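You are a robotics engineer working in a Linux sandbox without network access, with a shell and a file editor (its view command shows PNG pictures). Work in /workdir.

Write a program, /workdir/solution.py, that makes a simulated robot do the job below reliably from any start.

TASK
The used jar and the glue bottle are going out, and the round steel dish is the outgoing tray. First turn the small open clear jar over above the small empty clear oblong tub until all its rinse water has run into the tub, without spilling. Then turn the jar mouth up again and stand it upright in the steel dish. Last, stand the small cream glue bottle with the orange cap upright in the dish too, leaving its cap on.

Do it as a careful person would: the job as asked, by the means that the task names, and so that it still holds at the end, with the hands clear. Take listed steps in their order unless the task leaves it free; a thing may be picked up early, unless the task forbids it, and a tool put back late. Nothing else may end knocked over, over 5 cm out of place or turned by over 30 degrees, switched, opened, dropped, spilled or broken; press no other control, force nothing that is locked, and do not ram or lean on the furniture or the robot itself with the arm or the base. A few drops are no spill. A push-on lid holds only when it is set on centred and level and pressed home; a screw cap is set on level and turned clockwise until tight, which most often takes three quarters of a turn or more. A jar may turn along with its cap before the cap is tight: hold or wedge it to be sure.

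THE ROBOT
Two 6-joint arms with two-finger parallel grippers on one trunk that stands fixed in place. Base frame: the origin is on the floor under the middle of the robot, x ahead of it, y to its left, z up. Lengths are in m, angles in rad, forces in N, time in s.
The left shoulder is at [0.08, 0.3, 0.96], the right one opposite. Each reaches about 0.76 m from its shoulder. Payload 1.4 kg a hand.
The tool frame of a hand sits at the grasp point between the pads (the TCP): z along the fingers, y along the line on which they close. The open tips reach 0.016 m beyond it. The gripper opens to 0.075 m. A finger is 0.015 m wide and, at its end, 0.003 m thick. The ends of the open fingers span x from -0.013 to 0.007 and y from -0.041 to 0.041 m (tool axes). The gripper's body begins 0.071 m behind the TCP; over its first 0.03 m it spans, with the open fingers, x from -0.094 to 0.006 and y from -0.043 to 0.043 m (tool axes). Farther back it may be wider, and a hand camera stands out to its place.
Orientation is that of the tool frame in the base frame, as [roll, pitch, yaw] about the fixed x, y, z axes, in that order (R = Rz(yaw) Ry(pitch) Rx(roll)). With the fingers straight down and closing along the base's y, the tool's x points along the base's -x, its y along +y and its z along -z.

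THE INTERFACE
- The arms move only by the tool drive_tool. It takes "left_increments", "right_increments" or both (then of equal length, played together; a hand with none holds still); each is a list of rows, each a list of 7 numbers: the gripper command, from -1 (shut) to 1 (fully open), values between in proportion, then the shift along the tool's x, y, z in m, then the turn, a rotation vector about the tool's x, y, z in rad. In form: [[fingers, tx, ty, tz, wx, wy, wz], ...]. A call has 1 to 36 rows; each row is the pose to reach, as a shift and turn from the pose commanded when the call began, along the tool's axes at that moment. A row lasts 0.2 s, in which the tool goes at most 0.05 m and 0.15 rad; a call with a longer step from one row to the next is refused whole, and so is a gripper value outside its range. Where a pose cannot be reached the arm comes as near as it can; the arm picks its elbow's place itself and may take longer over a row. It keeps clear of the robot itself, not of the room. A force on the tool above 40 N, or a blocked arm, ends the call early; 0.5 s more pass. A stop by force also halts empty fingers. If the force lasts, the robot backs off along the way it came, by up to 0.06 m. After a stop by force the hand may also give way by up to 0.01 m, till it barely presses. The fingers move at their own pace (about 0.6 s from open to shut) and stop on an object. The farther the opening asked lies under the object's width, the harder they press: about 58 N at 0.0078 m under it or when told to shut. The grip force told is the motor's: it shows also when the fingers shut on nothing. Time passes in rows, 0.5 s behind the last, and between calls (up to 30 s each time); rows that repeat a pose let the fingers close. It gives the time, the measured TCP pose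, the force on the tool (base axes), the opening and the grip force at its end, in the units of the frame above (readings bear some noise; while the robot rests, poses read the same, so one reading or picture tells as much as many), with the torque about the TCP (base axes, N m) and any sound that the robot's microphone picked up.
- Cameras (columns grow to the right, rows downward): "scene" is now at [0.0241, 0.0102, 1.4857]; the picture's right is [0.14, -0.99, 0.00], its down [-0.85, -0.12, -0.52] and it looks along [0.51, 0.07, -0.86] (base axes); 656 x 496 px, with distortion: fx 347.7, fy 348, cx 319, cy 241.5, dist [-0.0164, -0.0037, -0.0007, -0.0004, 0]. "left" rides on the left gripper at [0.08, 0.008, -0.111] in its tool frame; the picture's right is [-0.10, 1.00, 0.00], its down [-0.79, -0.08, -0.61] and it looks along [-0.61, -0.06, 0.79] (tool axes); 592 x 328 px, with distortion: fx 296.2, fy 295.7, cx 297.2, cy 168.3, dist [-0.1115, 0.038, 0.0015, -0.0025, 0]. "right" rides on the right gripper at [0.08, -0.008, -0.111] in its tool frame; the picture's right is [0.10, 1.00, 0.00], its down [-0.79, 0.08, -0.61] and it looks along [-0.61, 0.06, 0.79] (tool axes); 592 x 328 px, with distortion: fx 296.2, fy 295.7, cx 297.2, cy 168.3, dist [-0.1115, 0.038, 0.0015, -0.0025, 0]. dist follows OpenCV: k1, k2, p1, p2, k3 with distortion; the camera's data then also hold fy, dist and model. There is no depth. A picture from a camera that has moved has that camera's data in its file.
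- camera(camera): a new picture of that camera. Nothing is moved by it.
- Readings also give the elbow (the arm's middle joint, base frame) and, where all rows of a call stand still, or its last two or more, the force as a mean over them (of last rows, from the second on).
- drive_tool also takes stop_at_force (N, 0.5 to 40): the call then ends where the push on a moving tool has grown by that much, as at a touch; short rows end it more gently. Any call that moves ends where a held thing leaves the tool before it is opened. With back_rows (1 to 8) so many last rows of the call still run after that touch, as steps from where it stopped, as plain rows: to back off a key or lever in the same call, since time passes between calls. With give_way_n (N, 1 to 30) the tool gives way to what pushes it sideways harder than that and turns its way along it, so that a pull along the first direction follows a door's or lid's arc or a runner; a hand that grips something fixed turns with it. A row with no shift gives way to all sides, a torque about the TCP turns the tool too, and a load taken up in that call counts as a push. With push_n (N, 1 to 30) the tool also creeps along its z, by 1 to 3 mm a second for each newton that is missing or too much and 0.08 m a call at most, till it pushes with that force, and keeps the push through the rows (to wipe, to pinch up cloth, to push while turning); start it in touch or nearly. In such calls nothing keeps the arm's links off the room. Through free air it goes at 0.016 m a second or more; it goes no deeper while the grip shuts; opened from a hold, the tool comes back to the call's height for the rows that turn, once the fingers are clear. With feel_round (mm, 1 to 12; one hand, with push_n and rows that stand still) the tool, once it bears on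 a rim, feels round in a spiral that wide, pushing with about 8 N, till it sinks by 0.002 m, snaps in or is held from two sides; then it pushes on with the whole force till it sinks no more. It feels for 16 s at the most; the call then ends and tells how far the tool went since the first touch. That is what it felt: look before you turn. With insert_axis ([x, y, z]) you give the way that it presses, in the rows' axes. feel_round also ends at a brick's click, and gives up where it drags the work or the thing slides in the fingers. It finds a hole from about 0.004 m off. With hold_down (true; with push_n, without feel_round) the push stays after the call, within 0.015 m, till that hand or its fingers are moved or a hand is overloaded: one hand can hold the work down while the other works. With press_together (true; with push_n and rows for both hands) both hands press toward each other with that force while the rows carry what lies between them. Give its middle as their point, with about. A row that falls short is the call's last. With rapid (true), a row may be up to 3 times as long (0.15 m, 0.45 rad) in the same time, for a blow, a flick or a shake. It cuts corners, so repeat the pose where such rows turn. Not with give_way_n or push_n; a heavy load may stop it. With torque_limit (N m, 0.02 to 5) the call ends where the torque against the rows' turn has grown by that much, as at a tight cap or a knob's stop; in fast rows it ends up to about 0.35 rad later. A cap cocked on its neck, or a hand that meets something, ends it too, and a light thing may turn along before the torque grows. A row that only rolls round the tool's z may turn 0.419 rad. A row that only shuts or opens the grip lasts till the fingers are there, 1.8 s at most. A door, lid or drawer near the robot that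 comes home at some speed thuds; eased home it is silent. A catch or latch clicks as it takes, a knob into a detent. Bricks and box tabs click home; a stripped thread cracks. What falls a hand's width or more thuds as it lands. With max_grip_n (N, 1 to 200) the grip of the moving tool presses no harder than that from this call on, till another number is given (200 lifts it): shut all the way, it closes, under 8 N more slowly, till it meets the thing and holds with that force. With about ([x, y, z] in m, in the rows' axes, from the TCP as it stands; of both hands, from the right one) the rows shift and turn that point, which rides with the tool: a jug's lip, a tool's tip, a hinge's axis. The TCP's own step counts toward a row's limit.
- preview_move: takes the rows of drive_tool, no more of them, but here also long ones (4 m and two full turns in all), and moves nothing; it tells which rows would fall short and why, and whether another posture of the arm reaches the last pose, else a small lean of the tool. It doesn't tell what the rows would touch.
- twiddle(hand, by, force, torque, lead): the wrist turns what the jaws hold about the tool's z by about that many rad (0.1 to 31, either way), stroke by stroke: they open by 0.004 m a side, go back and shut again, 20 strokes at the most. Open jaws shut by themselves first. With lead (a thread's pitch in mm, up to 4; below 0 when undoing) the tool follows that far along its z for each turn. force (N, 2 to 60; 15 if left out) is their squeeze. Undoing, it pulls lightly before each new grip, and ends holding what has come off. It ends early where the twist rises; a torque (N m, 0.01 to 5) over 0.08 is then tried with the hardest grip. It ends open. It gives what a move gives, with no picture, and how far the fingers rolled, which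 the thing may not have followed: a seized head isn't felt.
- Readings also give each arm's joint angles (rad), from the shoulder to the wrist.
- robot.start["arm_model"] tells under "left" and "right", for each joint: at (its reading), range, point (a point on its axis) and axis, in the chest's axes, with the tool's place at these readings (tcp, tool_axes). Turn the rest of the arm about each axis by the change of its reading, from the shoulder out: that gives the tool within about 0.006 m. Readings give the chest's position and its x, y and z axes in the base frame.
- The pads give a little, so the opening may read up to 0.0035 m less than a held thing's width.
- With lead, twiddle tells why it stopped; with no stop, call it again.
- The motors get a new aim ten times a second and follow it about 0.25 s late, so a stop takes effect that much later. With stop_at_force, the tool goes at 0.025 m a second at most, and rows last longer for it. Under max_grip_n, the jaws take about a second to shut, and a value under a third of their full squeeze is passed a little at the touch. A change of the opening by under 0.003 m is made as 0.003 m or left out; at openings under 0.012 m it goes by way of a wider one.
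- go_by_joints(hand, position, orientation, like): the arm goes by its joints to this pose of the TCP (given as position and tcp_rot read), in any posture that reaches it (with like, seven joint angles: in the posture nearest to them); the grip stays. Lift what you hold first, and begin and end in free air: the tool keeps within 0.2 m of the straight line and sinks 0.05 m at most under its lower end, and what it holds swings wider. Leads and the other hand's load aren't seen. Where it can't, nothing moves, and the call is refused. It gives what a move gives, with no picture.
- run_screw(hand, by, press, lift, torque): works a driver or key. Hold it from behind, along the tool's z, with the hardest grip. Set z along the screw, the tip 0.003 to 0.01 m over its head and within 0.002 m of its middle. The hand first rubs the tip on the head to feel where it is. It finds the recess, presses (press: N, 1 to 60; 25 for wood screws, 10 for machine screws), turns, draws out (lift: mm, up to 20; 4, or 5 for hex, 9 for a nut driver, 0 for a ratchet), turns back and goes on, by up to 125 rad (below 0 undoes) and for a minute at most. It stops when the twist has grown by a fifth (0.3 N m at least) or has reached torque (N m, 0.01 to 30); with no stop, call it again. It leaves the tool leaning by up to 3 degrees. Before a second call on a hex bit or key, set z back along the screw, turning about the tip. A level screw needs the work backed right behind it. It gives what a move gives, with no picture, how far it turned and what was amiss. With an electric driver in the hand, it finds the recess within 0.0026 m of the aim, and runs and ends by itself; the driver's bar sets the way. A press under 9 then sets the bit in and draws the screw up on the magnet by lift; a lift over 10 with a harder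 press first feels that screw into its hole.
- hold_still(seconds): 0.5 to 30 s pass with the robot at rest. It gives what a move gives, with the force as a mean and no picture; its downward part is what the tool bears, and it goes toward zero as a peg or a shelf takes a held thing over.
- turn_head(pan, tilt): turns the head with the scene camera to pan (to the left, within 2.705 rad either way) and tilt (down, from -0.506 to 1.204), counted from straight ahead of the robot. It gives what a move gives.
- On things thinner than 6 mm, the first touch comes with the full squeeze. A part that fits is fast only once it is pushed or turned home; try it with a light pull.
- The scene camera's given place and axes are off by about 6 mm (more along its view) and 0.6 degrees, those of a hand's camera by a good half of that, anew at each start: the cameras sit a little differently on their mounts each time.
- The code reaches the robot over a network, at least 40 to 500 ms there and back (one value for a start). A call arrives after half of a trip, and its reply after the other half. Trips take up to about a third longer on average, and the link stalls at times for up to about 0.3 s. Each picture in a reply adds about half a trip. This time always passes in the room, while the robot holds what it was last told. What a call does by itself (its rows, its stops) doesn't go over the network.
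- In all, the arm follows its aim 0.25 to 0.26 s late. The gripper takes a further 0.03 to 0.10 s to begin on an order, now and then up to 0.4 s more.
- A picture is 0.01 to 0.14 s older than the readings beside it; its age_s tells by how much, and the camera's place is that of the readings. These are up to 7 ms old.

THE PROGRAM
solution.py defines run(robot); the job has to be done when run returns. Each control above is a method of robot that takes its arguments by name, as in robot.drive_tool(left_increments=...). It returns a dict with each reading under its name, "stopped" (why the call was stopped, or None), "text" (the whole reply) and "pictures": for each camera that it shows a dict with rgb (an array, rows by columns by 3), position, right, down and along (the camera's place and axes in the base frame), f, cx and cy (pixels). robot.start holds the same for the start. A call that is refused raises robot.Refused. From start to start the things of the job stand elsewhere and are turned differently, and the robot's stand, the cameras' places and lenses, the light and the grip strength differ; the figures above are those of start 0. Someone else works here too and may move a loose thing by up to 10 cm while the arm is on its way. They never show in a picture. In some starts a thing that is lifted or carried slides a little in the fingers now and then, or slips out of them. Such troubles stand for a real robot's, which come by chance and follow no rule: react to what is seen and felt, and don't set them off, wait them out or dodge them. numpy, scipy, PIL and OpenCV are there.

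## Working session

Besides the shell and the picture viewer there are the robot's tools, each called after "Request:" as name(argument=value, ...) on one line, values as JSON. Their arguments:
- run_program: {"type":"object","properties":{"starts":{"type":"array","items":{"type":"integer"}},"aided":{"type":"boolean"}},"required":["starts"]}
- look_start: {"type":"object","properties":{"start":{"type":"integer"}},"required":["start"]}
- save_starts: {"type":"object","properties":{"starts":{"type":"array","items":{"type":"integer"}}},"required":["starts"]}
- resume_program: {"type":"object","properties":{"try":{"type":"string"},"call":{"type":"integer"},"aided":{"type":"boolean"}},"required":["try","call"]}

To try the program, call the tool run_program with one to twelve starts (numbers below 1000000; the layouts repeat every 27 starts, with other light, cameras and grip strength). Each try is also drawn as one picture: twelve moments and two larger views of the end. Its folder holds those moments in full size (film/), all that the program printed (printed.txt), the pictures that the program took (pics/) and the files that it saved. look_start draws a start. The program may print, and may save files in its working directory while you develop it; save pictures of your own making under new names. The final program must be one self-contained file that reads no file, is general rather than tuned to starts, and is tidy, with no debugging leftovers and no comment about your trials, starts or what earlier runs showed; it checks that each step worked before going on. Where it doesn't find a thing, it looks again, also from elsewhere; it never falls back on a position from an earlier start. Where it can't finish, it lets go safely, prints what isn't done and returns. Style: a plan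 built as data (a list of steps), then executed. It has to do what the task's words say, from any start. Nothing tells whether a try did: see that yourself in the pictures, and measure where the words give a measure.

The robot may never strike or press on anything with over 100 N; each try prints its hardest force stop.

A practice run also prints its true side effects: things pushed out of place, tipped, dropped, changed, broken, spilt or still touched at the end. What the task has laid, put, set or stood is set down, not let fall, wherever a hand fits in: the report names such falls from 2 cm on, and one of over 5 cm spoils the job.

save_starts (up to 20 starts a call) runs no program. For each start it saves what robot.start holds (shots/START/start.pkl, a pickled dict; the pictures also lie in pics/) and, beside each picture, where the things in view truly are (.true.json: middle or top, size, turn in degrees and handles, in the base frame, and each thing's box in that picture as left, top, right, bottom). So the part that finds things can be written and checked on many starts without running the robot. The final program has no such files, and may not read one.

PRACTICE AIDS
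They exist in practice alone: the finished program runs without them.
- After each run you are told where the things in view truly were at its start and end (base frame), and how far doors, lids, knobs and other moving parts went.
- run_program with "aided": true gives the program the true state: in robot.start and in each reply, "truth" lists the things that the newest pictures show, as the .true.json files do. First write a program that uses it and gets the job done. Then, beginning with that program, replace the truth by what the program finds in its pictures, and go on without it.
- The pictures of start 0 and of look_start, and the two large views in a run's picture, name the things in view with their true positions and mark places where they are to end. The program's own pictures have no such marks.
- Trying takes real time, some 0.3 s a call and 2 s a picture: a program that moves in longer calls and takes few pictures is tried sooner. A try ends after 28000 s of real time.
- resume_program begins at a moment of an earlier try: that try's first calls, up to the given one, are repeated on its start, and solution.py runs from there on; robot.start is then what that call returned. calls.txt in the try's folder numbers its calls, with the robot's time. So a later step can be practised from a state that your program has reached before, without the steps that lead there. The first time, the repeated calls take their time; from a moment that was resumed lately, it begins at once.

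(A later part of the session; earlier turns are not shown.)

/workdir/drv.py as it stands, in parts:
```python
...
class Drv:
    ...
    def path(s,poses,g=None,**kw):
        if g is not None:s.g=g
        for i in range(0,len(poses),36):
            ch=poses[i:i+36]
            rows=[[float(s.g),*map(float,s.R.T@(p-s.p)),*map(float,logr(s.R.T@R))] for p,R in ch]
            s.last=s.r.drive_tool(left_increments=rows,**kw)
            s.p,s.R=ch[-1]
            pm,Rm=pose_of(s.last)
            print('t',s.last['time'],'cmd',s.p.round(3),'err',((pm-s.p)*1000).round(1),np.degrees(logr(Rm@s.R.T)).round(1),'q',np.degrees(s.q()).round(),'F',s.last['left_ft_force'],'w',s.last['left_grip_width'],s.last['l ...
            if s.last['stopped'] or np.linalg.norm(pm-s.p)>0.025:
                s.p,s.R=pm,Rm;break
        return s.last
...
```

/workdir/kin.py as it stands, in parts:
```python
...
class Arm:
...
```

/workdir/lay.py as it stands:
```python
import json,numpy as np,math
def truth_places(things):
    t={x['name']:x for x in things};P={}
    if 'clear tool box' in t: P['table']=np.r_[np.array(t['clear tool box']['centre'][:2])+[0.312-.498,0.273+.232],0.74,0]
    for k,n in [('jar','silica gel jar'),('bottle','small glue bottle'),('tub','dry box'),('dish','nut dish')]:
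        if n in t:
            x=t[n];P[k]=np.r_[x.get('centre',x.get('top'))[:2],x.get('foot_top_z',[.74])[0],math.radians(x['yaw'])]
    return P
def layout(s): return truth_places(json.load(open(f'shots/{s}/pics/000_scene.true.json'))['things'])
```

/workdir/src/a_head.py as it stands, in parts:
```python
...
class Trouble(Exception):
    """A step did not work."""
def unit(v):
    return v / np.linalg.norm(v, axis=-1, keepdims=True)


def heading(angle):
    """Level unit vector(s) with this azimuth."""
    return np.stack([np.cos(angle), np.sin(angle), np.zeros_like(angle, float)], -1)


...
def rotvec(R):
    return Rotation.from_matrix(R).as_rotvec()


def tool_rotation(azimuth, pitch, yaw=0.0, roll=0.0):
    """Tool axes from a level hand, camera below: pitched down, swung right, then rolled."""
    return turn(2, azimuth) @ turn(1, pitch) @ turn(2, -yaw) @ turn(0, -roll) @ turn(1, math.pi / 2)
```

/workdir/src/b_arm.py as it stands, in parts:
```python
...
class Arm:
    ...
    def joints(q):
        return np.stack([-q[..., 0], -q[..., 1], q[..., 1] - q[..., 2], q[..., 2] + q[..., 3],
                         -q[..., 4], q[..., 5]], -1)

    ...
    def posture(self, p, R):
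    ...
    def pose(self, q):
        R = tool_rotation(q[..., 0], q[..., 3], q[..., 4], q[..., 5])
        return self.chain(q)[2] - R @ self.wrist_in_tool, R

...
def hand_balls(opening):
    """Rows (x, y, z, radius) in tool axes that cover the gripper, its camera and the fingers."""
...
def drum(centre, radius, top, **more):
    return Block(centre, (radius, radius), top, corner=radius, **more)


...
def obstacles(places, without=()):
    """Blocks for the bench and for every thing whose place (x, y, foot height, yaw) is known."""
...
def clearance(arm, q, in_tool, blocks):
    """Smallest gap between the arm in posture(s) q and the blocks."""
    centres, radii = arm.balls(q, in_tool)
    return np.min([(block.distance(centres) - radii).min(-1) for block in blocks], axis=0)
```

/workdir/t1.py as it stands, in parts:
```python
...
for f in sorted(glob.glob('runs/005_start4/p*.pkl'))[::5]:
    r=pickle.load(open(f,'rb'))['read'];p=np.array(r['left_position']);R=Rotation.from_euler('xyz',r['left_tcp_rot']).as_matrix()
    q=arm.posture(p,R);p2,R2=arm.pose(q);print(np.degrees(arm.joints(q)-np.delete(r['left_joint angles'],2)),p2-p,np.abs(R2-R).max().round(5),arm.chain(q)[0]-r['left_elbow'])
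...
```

View /workdir/v/a.png

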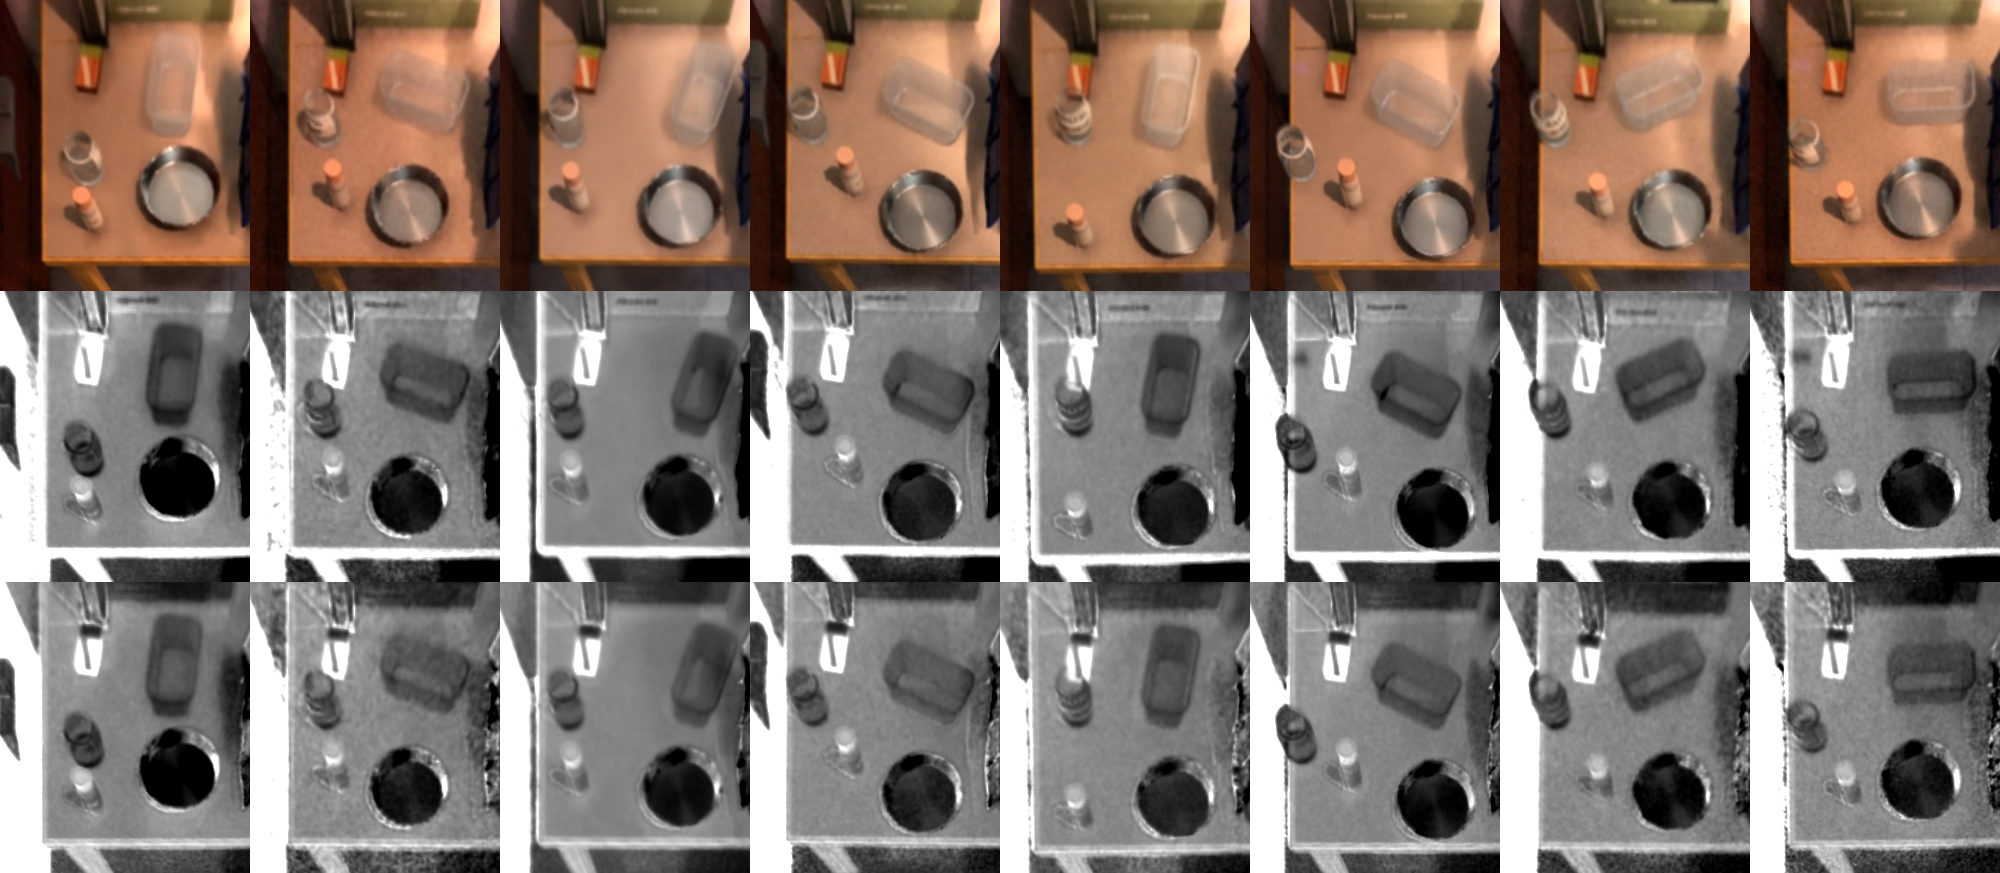

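```bash
cd /workdir; cat > src/d_hand.py <<'E'
# ---------------------------------------------------------------------------- moving the hand

class Hand:
    """Drives the left hand in base axes and keeps track of the pose last commanded."""

    def __init__(self, robot):
        self.robot, self.arm = robot, Arm(robot.start)
        self.read(robot.start)
        self.aim, self.fingers = (self.p, self.R), 1.0

    def read(self, reply):
        self.p = np.array(reply["left_position"])
        self.R = Rotation.from_euler("xyz", reply["left_tcp_rot"]).as_matrix()
        self.width = reply["left_grip_width"]

    def drive(self, poses, **options):
        """One row for each pose."""
        for first in range(0, len(poses), 36):
            batch, (p0, R0) = poses[first:first + 36], self.aim
            rows = [[self.fingers, *(R0.T @ (p - p0)).tolist(), *rotvec(R0.T @ R).tolist()] for p, R in batch]
            reply = self.robot.drive_tool(left_increments=rows, **options)
            self.read(reply)
            p, R = self.aim = batch[-1]
            astray = np.linalg.norm(p - self.p) > 0.045 or np.linalg.norm(rotvec(R.T @ self.R)) > rad(8)
            if reply["stopped"] or astray:
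                self.aim = (self.p, self.R)
                raise Trouble(f"the arm did not arrive ({reply['stopped'] or 'it fell short'})")

    def follow(self, positions, rotations, speed=0.15, spin=0.6, dwell=0):
        """Go through closely spaced poses, easing in and out; speed in m/s, spin in rad/s."""
        positions = np.vstack([self.aim[0], positions])
        rotations = np.concatenate([[self.aim[1]], rotations])
        shifts, turns = np.diff(positions, axis=0), rotvec(np.swapaxes(rotations[:-1], 1, 2) @ rotations[1:])
        seconds = np.maximum(np.linalg.norm(shifts, axis=1) / speed, np.linalg.norm(turns, axis=1) / spin)
        clock = np.r_[0, np.cumsum(seconds + 1e-6)]
        count = math.ceil(clock[-1] / 0.2) + 2
        ramp = np.minimum(np.minimum(np.arange(1, count + 1), np.arange(count, 0, -1)), 2.0)
        poses = []
        for at in np.interp(np.cumsum(ramp) / ramp.sum() * clock[-1], clock, np.arange(len(clock))):
            k = min(int(at), len(shifts) - 1)
            poses.append((positions[k] + (at - k) * shifts[k],
                          rotations[k] @ Rotation.from_rotvec((at - k) * turns[k]).as_matrix()))
        self.drive(poses + poses[-1:] * dwell)

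    def shift(self, by, speed=0.06):
        """Move the commanded point. The arm's lag rides along, so the tool moves by as much."""
        self.follow([self.aim[0] + by], [self.aim[1]], speed)

    def reach(self, p, within=(0.002, 0.002, 0.004), speed=0.06):
        """Bring the measured tool point to p, making up for the soft joints."""
        for _ in range(4):
            miss = p - self.p
            if (np.abs(miss) < within).all() or np.linalg.norm(self.aim[0] - self.p) > 0.028:
                return
            self.shift(miss, speed)

    def grip(self, opening, force=200.0):
        self.fingers = float(np.clip(2 * opening / MAX_OPENING - 1, -1, 1))
        self.drive([self.aim] * 2, max_grip_n=force)


E
cat > src/e_plan.py <<'E'
# ---------------------------------------------------------------------------- choosing poses

@dataclass
class Kind:
    """How a thing is handled. A pitch over 90 degrees puts the hand camera above the thing."""
    radius: float
    height: float
    grip_height: float
    pitches: tuple
    release: float      # opening of the fingers when it is let go
    off_centre: float   # how far from the middle of the dish it is to stand


KINDS = {
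    "jar": Kind(JAR_RADIUS, JAR_HEIGHT, 0.046, (rad(131),), MAX_OPENING, 0.021),
    "bottle": Kind(BOTTLE_RADIUS, BOTTLE_HEIGHT, 0.066, tuple(np.radians([125, 115, 105, 90, 75, 60])), 0.054, 0.037),
}
AZIMUTHS = np.radians(np.arange(-180.0, 180.0, 5.0))
JOINT_SLACK = rad(5)
FULL_TILT = rad(142)


@dataclass
class Load:
    """A thing in the fingers: the middle of its foot and its upward axis, in tool axes."""
    name: str
    foot: np.ndarray
    axis: np.ndarray

    def balls(self):
        kind = KINDS[self.name]
        side = np.array([0.0, 1.0, 0.0])
        angles = np.linspace(0, 2 * math.pi, 8, endpoint=False)[:, None]
        around = np.cos(angles) * side + np.sin(angles) * np.cross(self.axis, side)
        balls = [(*(self.foot + h * self.axis), kind.radius)
                 for h in np.linspace(kind.radius, kind.height - kind.radius, 3)]
        for h, r in ((0.007, kind.radius - 0.006), (kind.height - 0.007, 0.6 * kind.radius)):
            balls += [(*point, 0.007) for point in self.foot + h * self.axis + r * around]
        return np.array(balls)


def best_stance(arm, p, pitch, opening, blocks, lift=0.10):
    """The tool axes with the given pitch that have the most room at point p and above it,
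    and a merit: the gap in m, less a little for a joint near its limit."""
    R = tool_rotation(AZIMUTHS, pitch)
    low, high = arm.posture(p, R), arm.posture(p + lift * UP, R)
    slack = np.minimum(arm.slack(low), arm.slack(high))
    usable = np.flatnonzero(slack > JOINT_SLACK)
    if not len(usable):
        return -1.0, None
    balls = hand_balls(opening)
    gap = np.minimum(clearance(arm, low[usable], balls, blocks), clearance(arm, high[usable], balls, blocks))
    merit = 0.02 * np.tanh(gap / 0.02) + 0.001 * np.tanh(gap / 0.05) - 0.006 * np.exp(-slack[usable] / rad(8))
    return merit.max(), R[usable[merit.argmax()]]


def dish_stance(arm, places, name, spot, pitch, grip_height):
    """The best stance for setting a thing down at a spot in the dish. The rim counts as a
    little lower than it is, since the fingers always pass close over it."""
    blocks = obstacles(places, without=(name, "dish"))
    blocks.append(drum(places["dish"], DISH_RADIUS, TABLE_Z + DISH_HEIGHT - 0.006, hole=DISH_RADIUS - 0.006))
    return best_stance(arm, np.r_[spot[:2], DISH_FLOOR_Z + grip_height], pitch, KINDS[name].release, blocks, 0.08)


def bottle_spot(places):
    """The middle of the room that the jar leaves on the dish's floor."""
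    away = (places["dish"] - places["jar"])[:2]
    off = np.linalg.norm(away)
    along = np.clip((JAR_RADIUS - off + DISH_FLOOR_RADIUS) / 2, 0.03, DISH_FLOOR_RADIUS - BOTTLE_RADIUS - 0.002)
    return places["dish"][:2] + away / max(off, 1e-6) * along


def jar_side(arm, places, pitch, grip_height):
    """The way from the middle of the dish to the jar's spot that suits both set-downs best."""
    def merit(angle):
        spot = places["dish"][:2] + KINDS["jar"].off_centre * heading(angle)[:2]
        after = {**places, "jar": np.r_[spot, DISH_FLOOR_Z, 0]}
        jar = dish_stance(arm, places, "jar", spot, pitch, grip_height)[0]
        bottle = max(dish_stance(arm, after, "bottle", bottle_spot(after), tilt, KINDS["bottle"].grip_height)[0]
                     - view_cost(tilt) for tilt in KINDS["bottle"].pitches)
        return min(jar, bottle) + 0.2 * (jar + bottle)
    return heading(max(AZIMUTHS[::3], key=merit))[:2]


def view_cost(pitch):
    """A small handicap for a pitch at which the hand camera sees the thing from the side."""
    return 0.005 * (1 - math.cos(rad(126) - pitch))


def route(arm, start, goal, balls, blocks, margin=0.03):
    """Postures from pose start to pose goal: straight up, across by the joints, straight down,
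    no higher than it takes to keep the margin."""
    (p0, R0), (p1, R1) = start, goal
    steps = np.linspace(0, 1, 25)[:, None]
    best = (-math.inf, None)
    for level in min(p0[2], p1[2]) + np.arange(0, 0.2, 0.015):
        rise = arm.posture(p0 + steps[::3] * UP * max(level - p0[2], 0), R0)
        fall = arm.posture(p1 + steps[::-3] * UP * max(level - p1[2], 0), R1)
        across = rise[-1] + steps * (fall[0] - rise[-1])
        if arm.slack(fall).min() < 0 or arm.slack(rise).min() < min(0, arm.slack(rise[0])) - 1e-3:
            continue
        gap = clearance(arm, across, balls, blocks).min()
        if gap > best[0] + 0.002:
            best = (gap, np.vstack([rise, across, fall]))
        if gap > margin:
            break
    if best[0] < 0.004:
        raise Trouble("no free way for the arm")
    return best[1]


def pour_path(arm, places, load, hand, side=1):
    """Tool poses that roll the jar from a safe lean to upside down while its lip stays over the
    middle of the tub, as low as is safe. side tells from which way the wrist rolls."""
    tub, blocks = places["tub"], obstacles(places, without=("jar",))
    balls = np.vstack([hand, load.balls()])
    bearing = math.atan2(*(tub[:2] - arm.base[:2])[::-1])
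    last_pitch = math.pi - FULL_TILT - math.asin(-load.axis[2])
    s = np.linspace(0, 1, 31)
    heights = TABLE_Z + TUB_HEIGHT + np.arange(0.02, 0.17, 0.006)
    best = (math.inf, None)
    for swing in np.radians([0, -20, 20, -40]):
        for first_pitch in np.radians([50, 40, 30, 20]):
            R = tool_rotation(bearing + swing * (1 - s), first_pitch + (last_pitch - first_pitch) * s ** 1.3, 0.0,
                              side * rad(105) * np.maximum(1 - 1.2 * s, 0))
            axis = R @ load.axis
            tilt = np.arccos(axis[:, 2])
            lip = R @ load.foot + JAR_HEIGHT * axis + NECK_RADIUS * unit(axis * axis[:, 2:] - UP)
            p = np.c_[tub[:2] - lip[:, :2] - 0.006 * axis[:, :2], -lip[:, 2]]
            q = arm.posture(p[:, None] + heights[:, None] * UP, R[:, None])
            fits = (arm.slack(q) > JOINT_SLACK) & (clearance(arm, q, balls, blocks) > 0.022)
            if not fits.any(1).all():
                continue
            height = np.pad(heights[fits.argmax(1)], 3, "edge")
            height = np.convolve(np.lib.stride_tricks.sliding_window_view(height, 3).max(1), np.ones(5) / 5, "valid")
            p[:, 2] += height
            slack = min(arm.slack(arm.posture(p, R)).min(), arm.slack(arm.posture(p[0] + 0.05 * UP, R[0])))
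            flowing = (tilt > rad(75)) & (tilt < rad(120))
            cost = height[flowing].mean() + 0.02 * tilt[0] + 0.01 * abs(swing) + 0.03 * math.exp(-slack / rad(8))
            if slack > rad(3) and tilt[0] < rad(66) and cost < best[0]:
                best = (cost, (p, R, tilt))
    if best[1] is None:
        raise Trouble("the tub is out of reach for pouring")
    return best[1]


E
cat > t2.py <<'E'
exec(''.join(open(f'src/{f}.py').read() for f in ['a_head','b_arm','e_plan']))
import pickle,glob,time,sys
from lay import *
np.set_printoptions(precision=3,suppress=True,linewidth=220)
st=pickle.load(open('shots/4/start.pkl','rb'));arm=Arm(st)
D=np.degrees
def az(R): return D(math.atan2(-R[0,1],R[1,1]))
for s in range(27):
    t0=time.time();P=layout(s);o=f'{s:2d}';K=KINDS['jar'];pj=K.pitches[0]
    m,R=best_stance(arm,P['jar'][:3]+UP*K.grip_height,pj,.075,obstacles(P,['jar']));o+=f' pick {m:.4f} {az(R):4.0f}'
    L=Load('jar',R.T@(-UP*K.grip_height),R.T@UP)
    for side in (1,-1):
      try:
        p,Rs,t=pour_path(arm,P,L,hand_balls(.063),side);lipz=(p+Rs@(L.foot+.088*L.axis))[:,2]-NECK_RADIUS*np.sin(t)-.801
        o+=f' | pour t0 {D(t[0]):.0f} h90 {np.interp(90,D(t),lipz):.3f} h115 {np.interp(115,D(t),lipz):.3f} end {lipz[-1]:.3f}'
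      except Trouble: o+=' | no pour'
    e=jar_side(arm,P,pj,K.grip_height);spot=P['dish'][:2]+.021*e
    m,R=dish_stance(arm,P,'jar',spot,pj,K.grip_height);o+=f' | side {D(math.atan2(e[1],e[0])):4.0f} {m:.4f} {az(R):4.0f}'
    P['jar']=np.r_[spot,.754,0];K=KINDS['bottle']
    res=[(min(best_stance(arm,P['bottle'][:3]+UP*K.grip_height,t,.075,obstacles(P,['bottle']))[0],dish_stance(arm,P,'bottle',bottle_spot(P),t,K.grip_height)[0])-view_cost(t),t) for t in K.pitches]
    m,t=max(res);o+=f' | bottle {m:.4f} {D(t):.0f} az {az(dish_stance(arm,P,"bottle",bottle_spot(P),t,K.grip_height)[1]):.0f}  {time.time()-t0:.1f}s'
    print(o)
E
python3 t2.py
```

```text
 0 pick 0.0163   75 | pour t0 58 h90 0.044 h115 0.034 end 0.073 | pour t0 65 h90 0.051 h115 0.034 end 0.073 | side -105 0.0116   70 | bottle 0.0149 115 az 75  3.7s
 1 pick 0.0179   90 | pour t0 47 h90 0.040 h115 0.059 end 0.097 | pour t0 65 h90 0.054 h115 0.043 end 0.098 | side -120 0.0119   65 | bottle 0.0146 90 az 60  4.0s
 2 pick 0.0175   95 | pour t0 52 h90 0.041 h115 0.026 end 0.079 | pour t0 58 h90 0.092 h115 0.036 end 0.079 | side -165 0.0142 -160 | bottle 0.0143 75 az 15  4.1s
 3 pick 0.0178   95 | pour t0 52 h90 0.041 h115 0.026 end 0.079 | pour t0 52 h90 0.041 h115 0.033 end 0.079 | side -150 0.0145 -155 | bottle 0.0146 75 az 30  4.4s
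 4 pick 0.0173   90 | pour t0 47 h90 0.040 h115 0.059 end 0.097 | pour t0 58 h90 0.112 h115 0.065 end 0.097 | side -150 0.0150 -150 | bottle 0.0155 90 az 30  4.5s
 5 pick 0.0179   95 | pour t0 47 h90 0.039 h115 0.059 end 0.097 | pour t0 47 h90 0.040 h115 0.051 end 0.097 | side -165 0.0140 -160 | bottle 0.0148 75 az 15  4.5s
 6 pick 0.0176   95 | pour t0 58 h90 0.044 h115 0.062 end 0.097 | no pour | side -120 0.0121   60 | bottle 0.0152 105 az 60  4.1s
 7 pick 0.0175   85 | pour t0 47 h90 0.039 h115 0.026 end 0.087 | pour t0 58 h90 0.106 h115 0.052 end 0.088 | side -120 0.0122   60 | bottle 0.0160 90 az 60  4.3s
 8 pick 0.0178   90 | pour t0 47 h90 0.039 h115 0.026 end 0.079 | no pour | side -120 0.0119   60 | bottle 0.0157 105 az 60  4.1s
 9 pick 0.0179   85 | pour t0 47 h90 0.040 h115 0.059 end 0.097 | pour t0 47 h90 0.038 h115 0.051 end 0.097 | side -135 0.0120   45 | bottle 0.0154 90 az 45  4.2s
10 pick 0.0178   95 | pour t0 47 h90 0.039 h115 0.026 end 0.092 | pour t0 58 h90 0.109 h115 0.056 end 0.093 | side -135 0.0120   45 | bottle 0.0160 90 az 45  4.6s
11 pick 0.0160   65 | pour t0 47 h90 0.040 h115 0.042 end 0.079 | pour t0 47 h90 0.038 h115 0.026 end 0.079 | side   75 0.0147   75 | bottle 0.0147 75 az -105  4.0s
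12 pick 0.0177   95 | pour t0 47 h90 0.038 h115 0.038 end 0.091 | pour t0 58 h90 0.110 h115 0.066 end 0.092 | side -150 0.0149 -150 | bottle 0.0160 90 az 30  4.1s
13 pick 0.0174   95 | pour t0 58 h90 0.044 h115 0.062 end 0.097 | pour t0 65 h90 0.051 h115 0.054 end 0.098 | side -105 0.0118   75 | bottle 0.0150 115 az 75  3.6s
14 pick 0.0104  100 | pour t0 52 h90 0.040 h115 0.047 end 0.097 | pour t0 65 h90 0.107 h115 0.063 end 0.097 | side   75 0.0147   75 | bottle 0.0134 75 az -105  3.7s
15 pick 0.0174   90 | pour t0 47 h90 0.038 h115 0.043 end 0.091 | pour t0 65 h90 0.114 h115 0.070 end 0.092 | side -105 0.0117   75 | bottle 0.0157 105 az 75  3.3s
16 pick 0.0179   90 | pour t0 47 h90 0.038 h115 0.042 end 0.092 | no pour | side -120 0.0121   60 | bottle 0.0159 90 az 60  4.4s
17 pick 0.0119   95 | pour t0 52 h90 0.042 h115 0.060 end 0.097 | pour t0 65 h90 0.100 h115 0.051 end 0.098 | side -120 0.0121   60 | bottle 0.0154 105 az 60  4.1s
18 pick 0.0131   95 | pour t0 52 h90 0.040 h115 0.046 end 0.097 | pour t0 52 h90 0.041 h115 0.054 end 0.097 | side -165 0.0144 -165 | bottle 0.0135 75 az 15  4.2s
19 pick 0.0179   90 | pour t0 47 h90 0.040 h115 0.057 end 0.091 | pour t0 58 h90 0.114 h115 0.069 end 0.092 | side   30 0.0132   45 | bottle 0.0155 90 az -150  4.7s
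20 pick 0.0178   95 | pour t0 47 h90 0.039 h115 0.026 end 0.073 | pour t0 52 h90 0.041 h115 0.026 end 0.073 | side -120 0.0120   60 | bottle 0.0155 105 az 60  4.2s
21 pick 0.0178   95 | pour t0 47 h90 0.038 h115 0.057 end 0.097 | pour t0 47 h90 0.040 h115 0.057 end 0.097 | side -105 0.0113   60 | bottle 0.0141 115 az 75  4.3s
22 pick 0.0172   90 | pour t0 58 h90 0.044 h115 0.032 end 0.091 | pour t0 65 h90 0.109 h115 0.065 end 0.091 | side -105 0.0113   70 | bottle 0.0150 115 az 75  3.9s
23 pick 0.0179   90 | pour t0 47 h90 0.038 h115 0.042 end 0.092 | pour t0 65 h90 0.110 h115 0.066 end 0.092 | side -180 0.0129 -165 | bottle 0.0146 75 az -0  4.5s
24 pick 0.0162   90 | pour t0 47 h90 0.039 h115 0.034 end 0.085 | pour t0 58 h90 0.084 h115 0.044 end 0.085 | side -150 0.0150 -150 | bottle 0.0148 90 az 30  4.5s
25 pick 0.0176   90 | pour t0 47 h90 0.039 h115 0.029 end 0.085 | pour t0 65 h90 0.104 h115 0.057 end 0.086 | side -120 0.0121   60 | bottle 0.0149 105 az 60  4.0s
26 pick 0.0179   95 | pour t0 47 h90 0.038 h115 0.056 end 0.097 | pour t0 47 h90 0.040 h115 0.057 end 0.097 | side -120 0.0122   60 | bottle 0.0156 90 az 60  4.4s
```

```bash
cd /workdir; ls; wc -l src/*.py; cat src/a_head.py; cat src/b_arm.py
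```

```text
cam.py
crop.py
drv.py
grid.py
k1.py
kin.py
lay.py
mont.py
pics
probe1.py
probe2.py
probe3.py
runs
sheet.py
shots
solution.py
src
start0
t1.py
t2.py
tab.py
v
   59 src/a_head.py
  153 src/b_arm.py
   61 src/d_hand.py
  146 src/e_plan.py
  419 total
"""Empty the rinse jar into the tub, then stand the jar and the glue bottle in the steel dish.

The left arm does the work. The head camera finds the things on the table, the hand camera
measures them again from close by before every grasp, pour and set-down, and each move is
checked against a model of the arm and of what stands on the table.
"""
import math
from dataclasses import dataclass

import cv2
import numpy as np
from scipy.spatial.transform import Rotation

rad = math.radians
UP = np.array([0.0, 0.0, 1.0])

# Sizes of the things, in m.
TABLE_Z = 0.74
JAR_RADIUS, JAR_HEIGHT, NECK_RADIUS = 0.032, 0.088, 0.0235
RING_RADIUS, RING_HEIGHT = 0.027, 0.070          # the white collar under the jar's neck
BOTTLE_RADIUS, BOTTLE_HEIGHT, CAP_RADIUS = 0.017, 0.113, 0.015
DISH_RADIUS, DISH_HEIGHT, DISH_FLOOR_RADIUS, DISH_FLOOR_Z = 0.074, 0.042, 0.062, 0.754
TUB_HALF, TUB_CORNER, TUB_HEIGHT = (0.081, 0.045), 0.018, 0.061
MAX_OPENING = 0.075


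class Trouble(Exception):
    """A step did not work."""


def unit(v):
    return v / np.linalg.norm(v, axis=-1, keepdims=True)


def heading(angle):
    """Level unit vector(s) with this azimuth."""
    return np.stack([np.cos(angle), np.sin(angle), np.zeros_like(angle, float)], -1)


def turn(axis, angle):
    """Rotation matrix (or a stack of them) about base axis 0, 1 or 2."""
    angle = np.asarray(angle, float)
    i, j = (axis + 1) % 3, (axis + 2) % 3
    R = np.zeros(angle.shape + (3, 3))
    R[..., axis, axis] = 1
    R[..., i, i] = R[..., j, j] = np.cos(angle)
    R[..., j, i], R[..., i, j] = np.sin(angle), -np.sin(angle)
    return R


def rotvec(R):
    return Rotation.from_matrix(R).as_rotvec()


def tool_rotation(azimuth, pitch, yaw=0.0, roll=0.0):
    """Tool axes from a level hand, camera below: pitched down, swung right, then rolled."""
    return turn(2, azimuth) @ turn(1, pitch) @ turn(2, -yaw) @ turn(0, -roll) @ turn(1, math.pi / 2)


# ---------------------------------------------------------------------------- arm and room

class Arm:
    """Closed-form kinematics of the left arm. A posture is (azimuth, upper arm's elevation,
    forearm's elevation, wrist pitch, wrist yaw, roll); all methods take stacks."""

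    def __init__(self, start):
        model = start["arm_model"]["left"]
        live = [i for i, (low, high) in enumerate(model["range"]) if low < high]
        at = np.array(model["at"])[live]
        points = np.array(model["point"])[live] + start["chest position"]
        tcp, axes = np.add(model["tcp"], start["chest position"]), np.array(model["tool_axes"]).T
        wrist = points[5] + axes[:, 2] * ((points[4] - points[5]) @ axes[:, 2])
        self.base, self.wrist_in_tool = points[0], axes.T @ (wrist - tcp)
        azimuth = math.atan2(*(points[3] - self.base)[1::-1])
        plane = [(heading(azimuth) @ (p - self.base), p[2]) for p in (*points[1:4], wrist)]
        links = np.diff(plane, axis=0)
        self.shoulder, self.lengths = plane[0], np.linalg.norm(links, axis=1)
        rise = np.arctan2(links[:, 1], links[:, 0])
        now = self.joints(np.array([azimuth, rise[0], rise[1], -rise[2], math.pi / 2 - at[4], at[5]]))
        self.low, self.high = np.array(model["range"])[live].T - at + now
        self.low[2] = rad(12)   # keep the elbow off its straight position

    @staticmethod
    def joints(q):
        return np.stack([-q[..., 0], -q[..., 1], q[..., 1] - q[..., 2], q[..., 2] + q[..., 3],
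                         -q[..., 4], q[..., 5]], -1)

    def slack(self, q):
        """Angle left to the nearest joint limit; below zero if the posture is out of reach."""
        joints = self.joints(q)
        return np.minimum(joints - self.low, self.high - joints).min(-1)

    def posture(self, p, R):
        wrist = p + R @ self.wrist_in_tool
        out = wrist - self.base
        azimuth = np.arctan2(out[..., 1], out[..., 0])
        z = (turn(2, -azimuth) @ R)[..., 2]
        pitch, yaw = np.arctan2(-z[..., 2], z[..., 0]), np.arcsin(np.clip(-z[..., 1], -1, 1))
        rest = np.swapaxes(tool_rotation(azimuth, pitch, yaw), -1, -2) @ R
        upper, fore, hand = self.lengths
        ahead = np.hypot(out[..., 0], out[..., 1]) - hand * np.cos(pitch) - self.shoulder[0]
        above = wrist[..., 2] + hand * np.sin(pitch) - self.shoulder[1]
        bend = np.arccos(np.clip((ahead ** 2 + above ** 2 - upper ** 2 - fore ** 2) / (2 * upper * fore), -1, 1))
        rise = np.arctan2(above, ahead) + np.arctan2(fore * np.sin(bend), upper + fore * np.cos(bend))
        roll = -np.arctan2(rest[..., 1, 0], rest[..., 0, 0])
        return np.stack(np.broadcast_arrays(azimuth, rise, rise - bend, pitch, yaw, roll), -1)

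    def chain(self, q):
        """Elbow, end of the forearm and wrist centre."""
        along = heading(q[..., 0])
        point = self.base * (1, 1, 0) + along * self.shoulder[0] + UP * self.shoulder[1]
        points = []
        for length, rise in zip(self.lengths, (q[..., 1:2], q[..., 2:3], -q[..., 3:4])):
            point = point + length * (along * np.cos(rise) + UP * np.sin(rise))
            points.append(point)
        return points

    def pose(self, q):
        R = tool_rotation(q[..., 0], q[..., 3], q[..., 4], q[..., 5])
        return self.chain(q)[2] - R @ self.wrist_in_tool, R

    def balls(self, q, in_tool):
        """Centres and radii of balls that cover the forearm, the wrist and those given in tool axes."""
        elbow, end, wrist = self.chain(q)
        p, R = self.pose(q)
        back = (turn(2, q[..., 0]) @ turn(1, q[..., 3]))[..., 2]
        arm = [(elbow + end) / 2, (elbow + 3 * end) / 4, end, wrist + 0.03 * back, wrist + 0.065 * back]
        hand = p[..., None, :] + in_tool[:, :3] @ np.swapaxes(R, -1, -2)
        return np.concatenate([np.stack(arm, -2), hand], -2), np.r_[[0.042] * len(arm), in_tool[:, 3]]


def hand_balls(opening):
    """Rows (x, y, z, radius) in tool axes that cover the gripper, its camera and the fingers."""
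    balls = [(-0.044, 0, z, 0.033) for z in (-0.115, -0.14, -0.166)]
    balls += [(x, y, -0.078, 0.014) for x in (-0.082, -0.044, -0.004) for y in (-0.031, 0, 0.031)]
    balls += [(0.08, 0.008, -0.111, 0.02), (0.05, 0.005, -0.113, 0.009), (0.02, 0.003, -0.115, 0.009)]
    finger = [(-0.009, 0.002, 0.012, 0.004), (0.004, 0.002, 0.012, 0.004),
              (-0.013, 0.005, -0.006, 0.005), (0.005, 0.005, -0.006, 0.005),
              (-0.024, 0.006, -0.024, 0.006), (0.005, 0.005, -0.024, 0.006), (0.003, 0.012, -0.026, 0.007),
              (-0.038, 0.006, -0.038, 0.006), (-0.036, 0.016, -0.044, 0.007), (0.003, 0.021, -0.044, 0.008),
              (0.005, 0.006, -0.044, 0.007), (-0.058, 0.008, -0.050, 0.007), (-0.073, 0.008, -0.056, 0.007)]
    finger += [(x, y, -0.059, 0.008) for x in (-0.087, -0.055, -0.025, 0.004) for y in (0.008, 0.023)]
    balls += [(x, side * (opening / 2 + y), z, r) for x, y, z, r in finger for side in (-1, 1)]
    return np.array(balls)


@dataclass
class Block:
    """An upright prism with rounded corners; with a hole, a round wall."""
    centre: np.ndarray
    half: tuple
    top: float
    yaw: float = 0.0
    corner: float = 0.0
    bottom: float = 0.0
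    hole: float = 0.0

    def distance(self, points):
        level = (points[..., :2] - self.centre[:2]) @ turn(2, self.yaw)[:2, :2]
        over = np.abs(level) - self.half + self.corner
        side = np.linalg.norm(np.maximum(over, 0), axis=-1) + np.minimum(over.max(-1), 0) - self.corner
        if self.hole:
            side = np.maximum(side, self.hole - np.linalg.norm(level, axis=-1))
        height = np.maximum(points[..., 2] - self.top, self.bottom - points[..., 2])
        return np.hypot(np.maximum(side, 0), np.maximum(height, 0)) + np.minimum(np.maximum(side, height), 0)


def drum(centre, radius, top, **more):
    return Block(centre, (radius, radius), top, corner=radius, **more)


# What is fixed at this bench, as x range, y range and top, from the table's near left corner.
FIXTURES = {
    "table": ((0.0, 0.86), (-1.5, 0.0), TABLE_Z),
    "wall": ((-1.0, 2.0), (0.235, 1.0), 3.0),
    "nozzle pack": ((0.32, 0.41), (-0.122, -0.068), 0.76),
    "filament box": ((0.42, 0.70), (-0.13, -0.07), 0.96),
    "printer base": ((0.475, 0.80), (-0.375, -0.125), 0.80),
    "printer frame": ((0.55, 0.80), (-0.375, -0.11), 1.25),
    "tool box": ((0.02, 0.355), (-0.70, -0.382), 0.88),
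    "mailer": ((0.07, 0.29), (-0.55, -0.415), 1.05),
}
CHEST = Block(np.zeros(2), (0.16, 0.46), 0.905, bottom=0.85)


def obstacles(places, without=()):
    """Blocks for the bench and for every thing whose place (x, y, foot height, yaw) is known."""
    corner = places["table"]
    blocks = [CHEST]
    for xs, ys, top in FIXTURES.values():
        middle = corner[:3] + turn(2, corner[3]) @ (np.mean(xs), np.mean(ys), 0)
        blocks.append(Block(middle, (np.ptp(xs) / 2, np.ptp(ys) / 2), top, corner[3]))
    for name, place in places.items():
        if name in without:
            continue
        if name == "jar":
            blocks += [drum(place, JAR_RADIUS, place[2] + 0.06), drum(place, RING_RADIUS, place[2] + JAR_HEIGHT)]
        elif name == "bottle":
            blocks.append(drum(place, BOTTLE_RADIUS, place[2] + BOTTLE_HEIGHT))
        elif name == "dish":
            blocks.append(drum(place, DISH_RADIUS, TABLE_Z + DISH_HEIGHT, hole=DISH_RADIUS - 0.006))
        elif name == "tub":
            blocks.append(Block(place, TUB_HALF, TABLE_Z + TUB_HEIGHT, place[3], TUB_CORNER))
    return blocks


def clearance(arm, q, in_tool, blocks):
    """Smallest gap between the arm in posture(s) q and the blocks."""
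    centres, radii = arm.balls(q, in_tool)
    return np.min([(block.distance(centres) - radii).min(-1) for block in blocks], axis=0)
```

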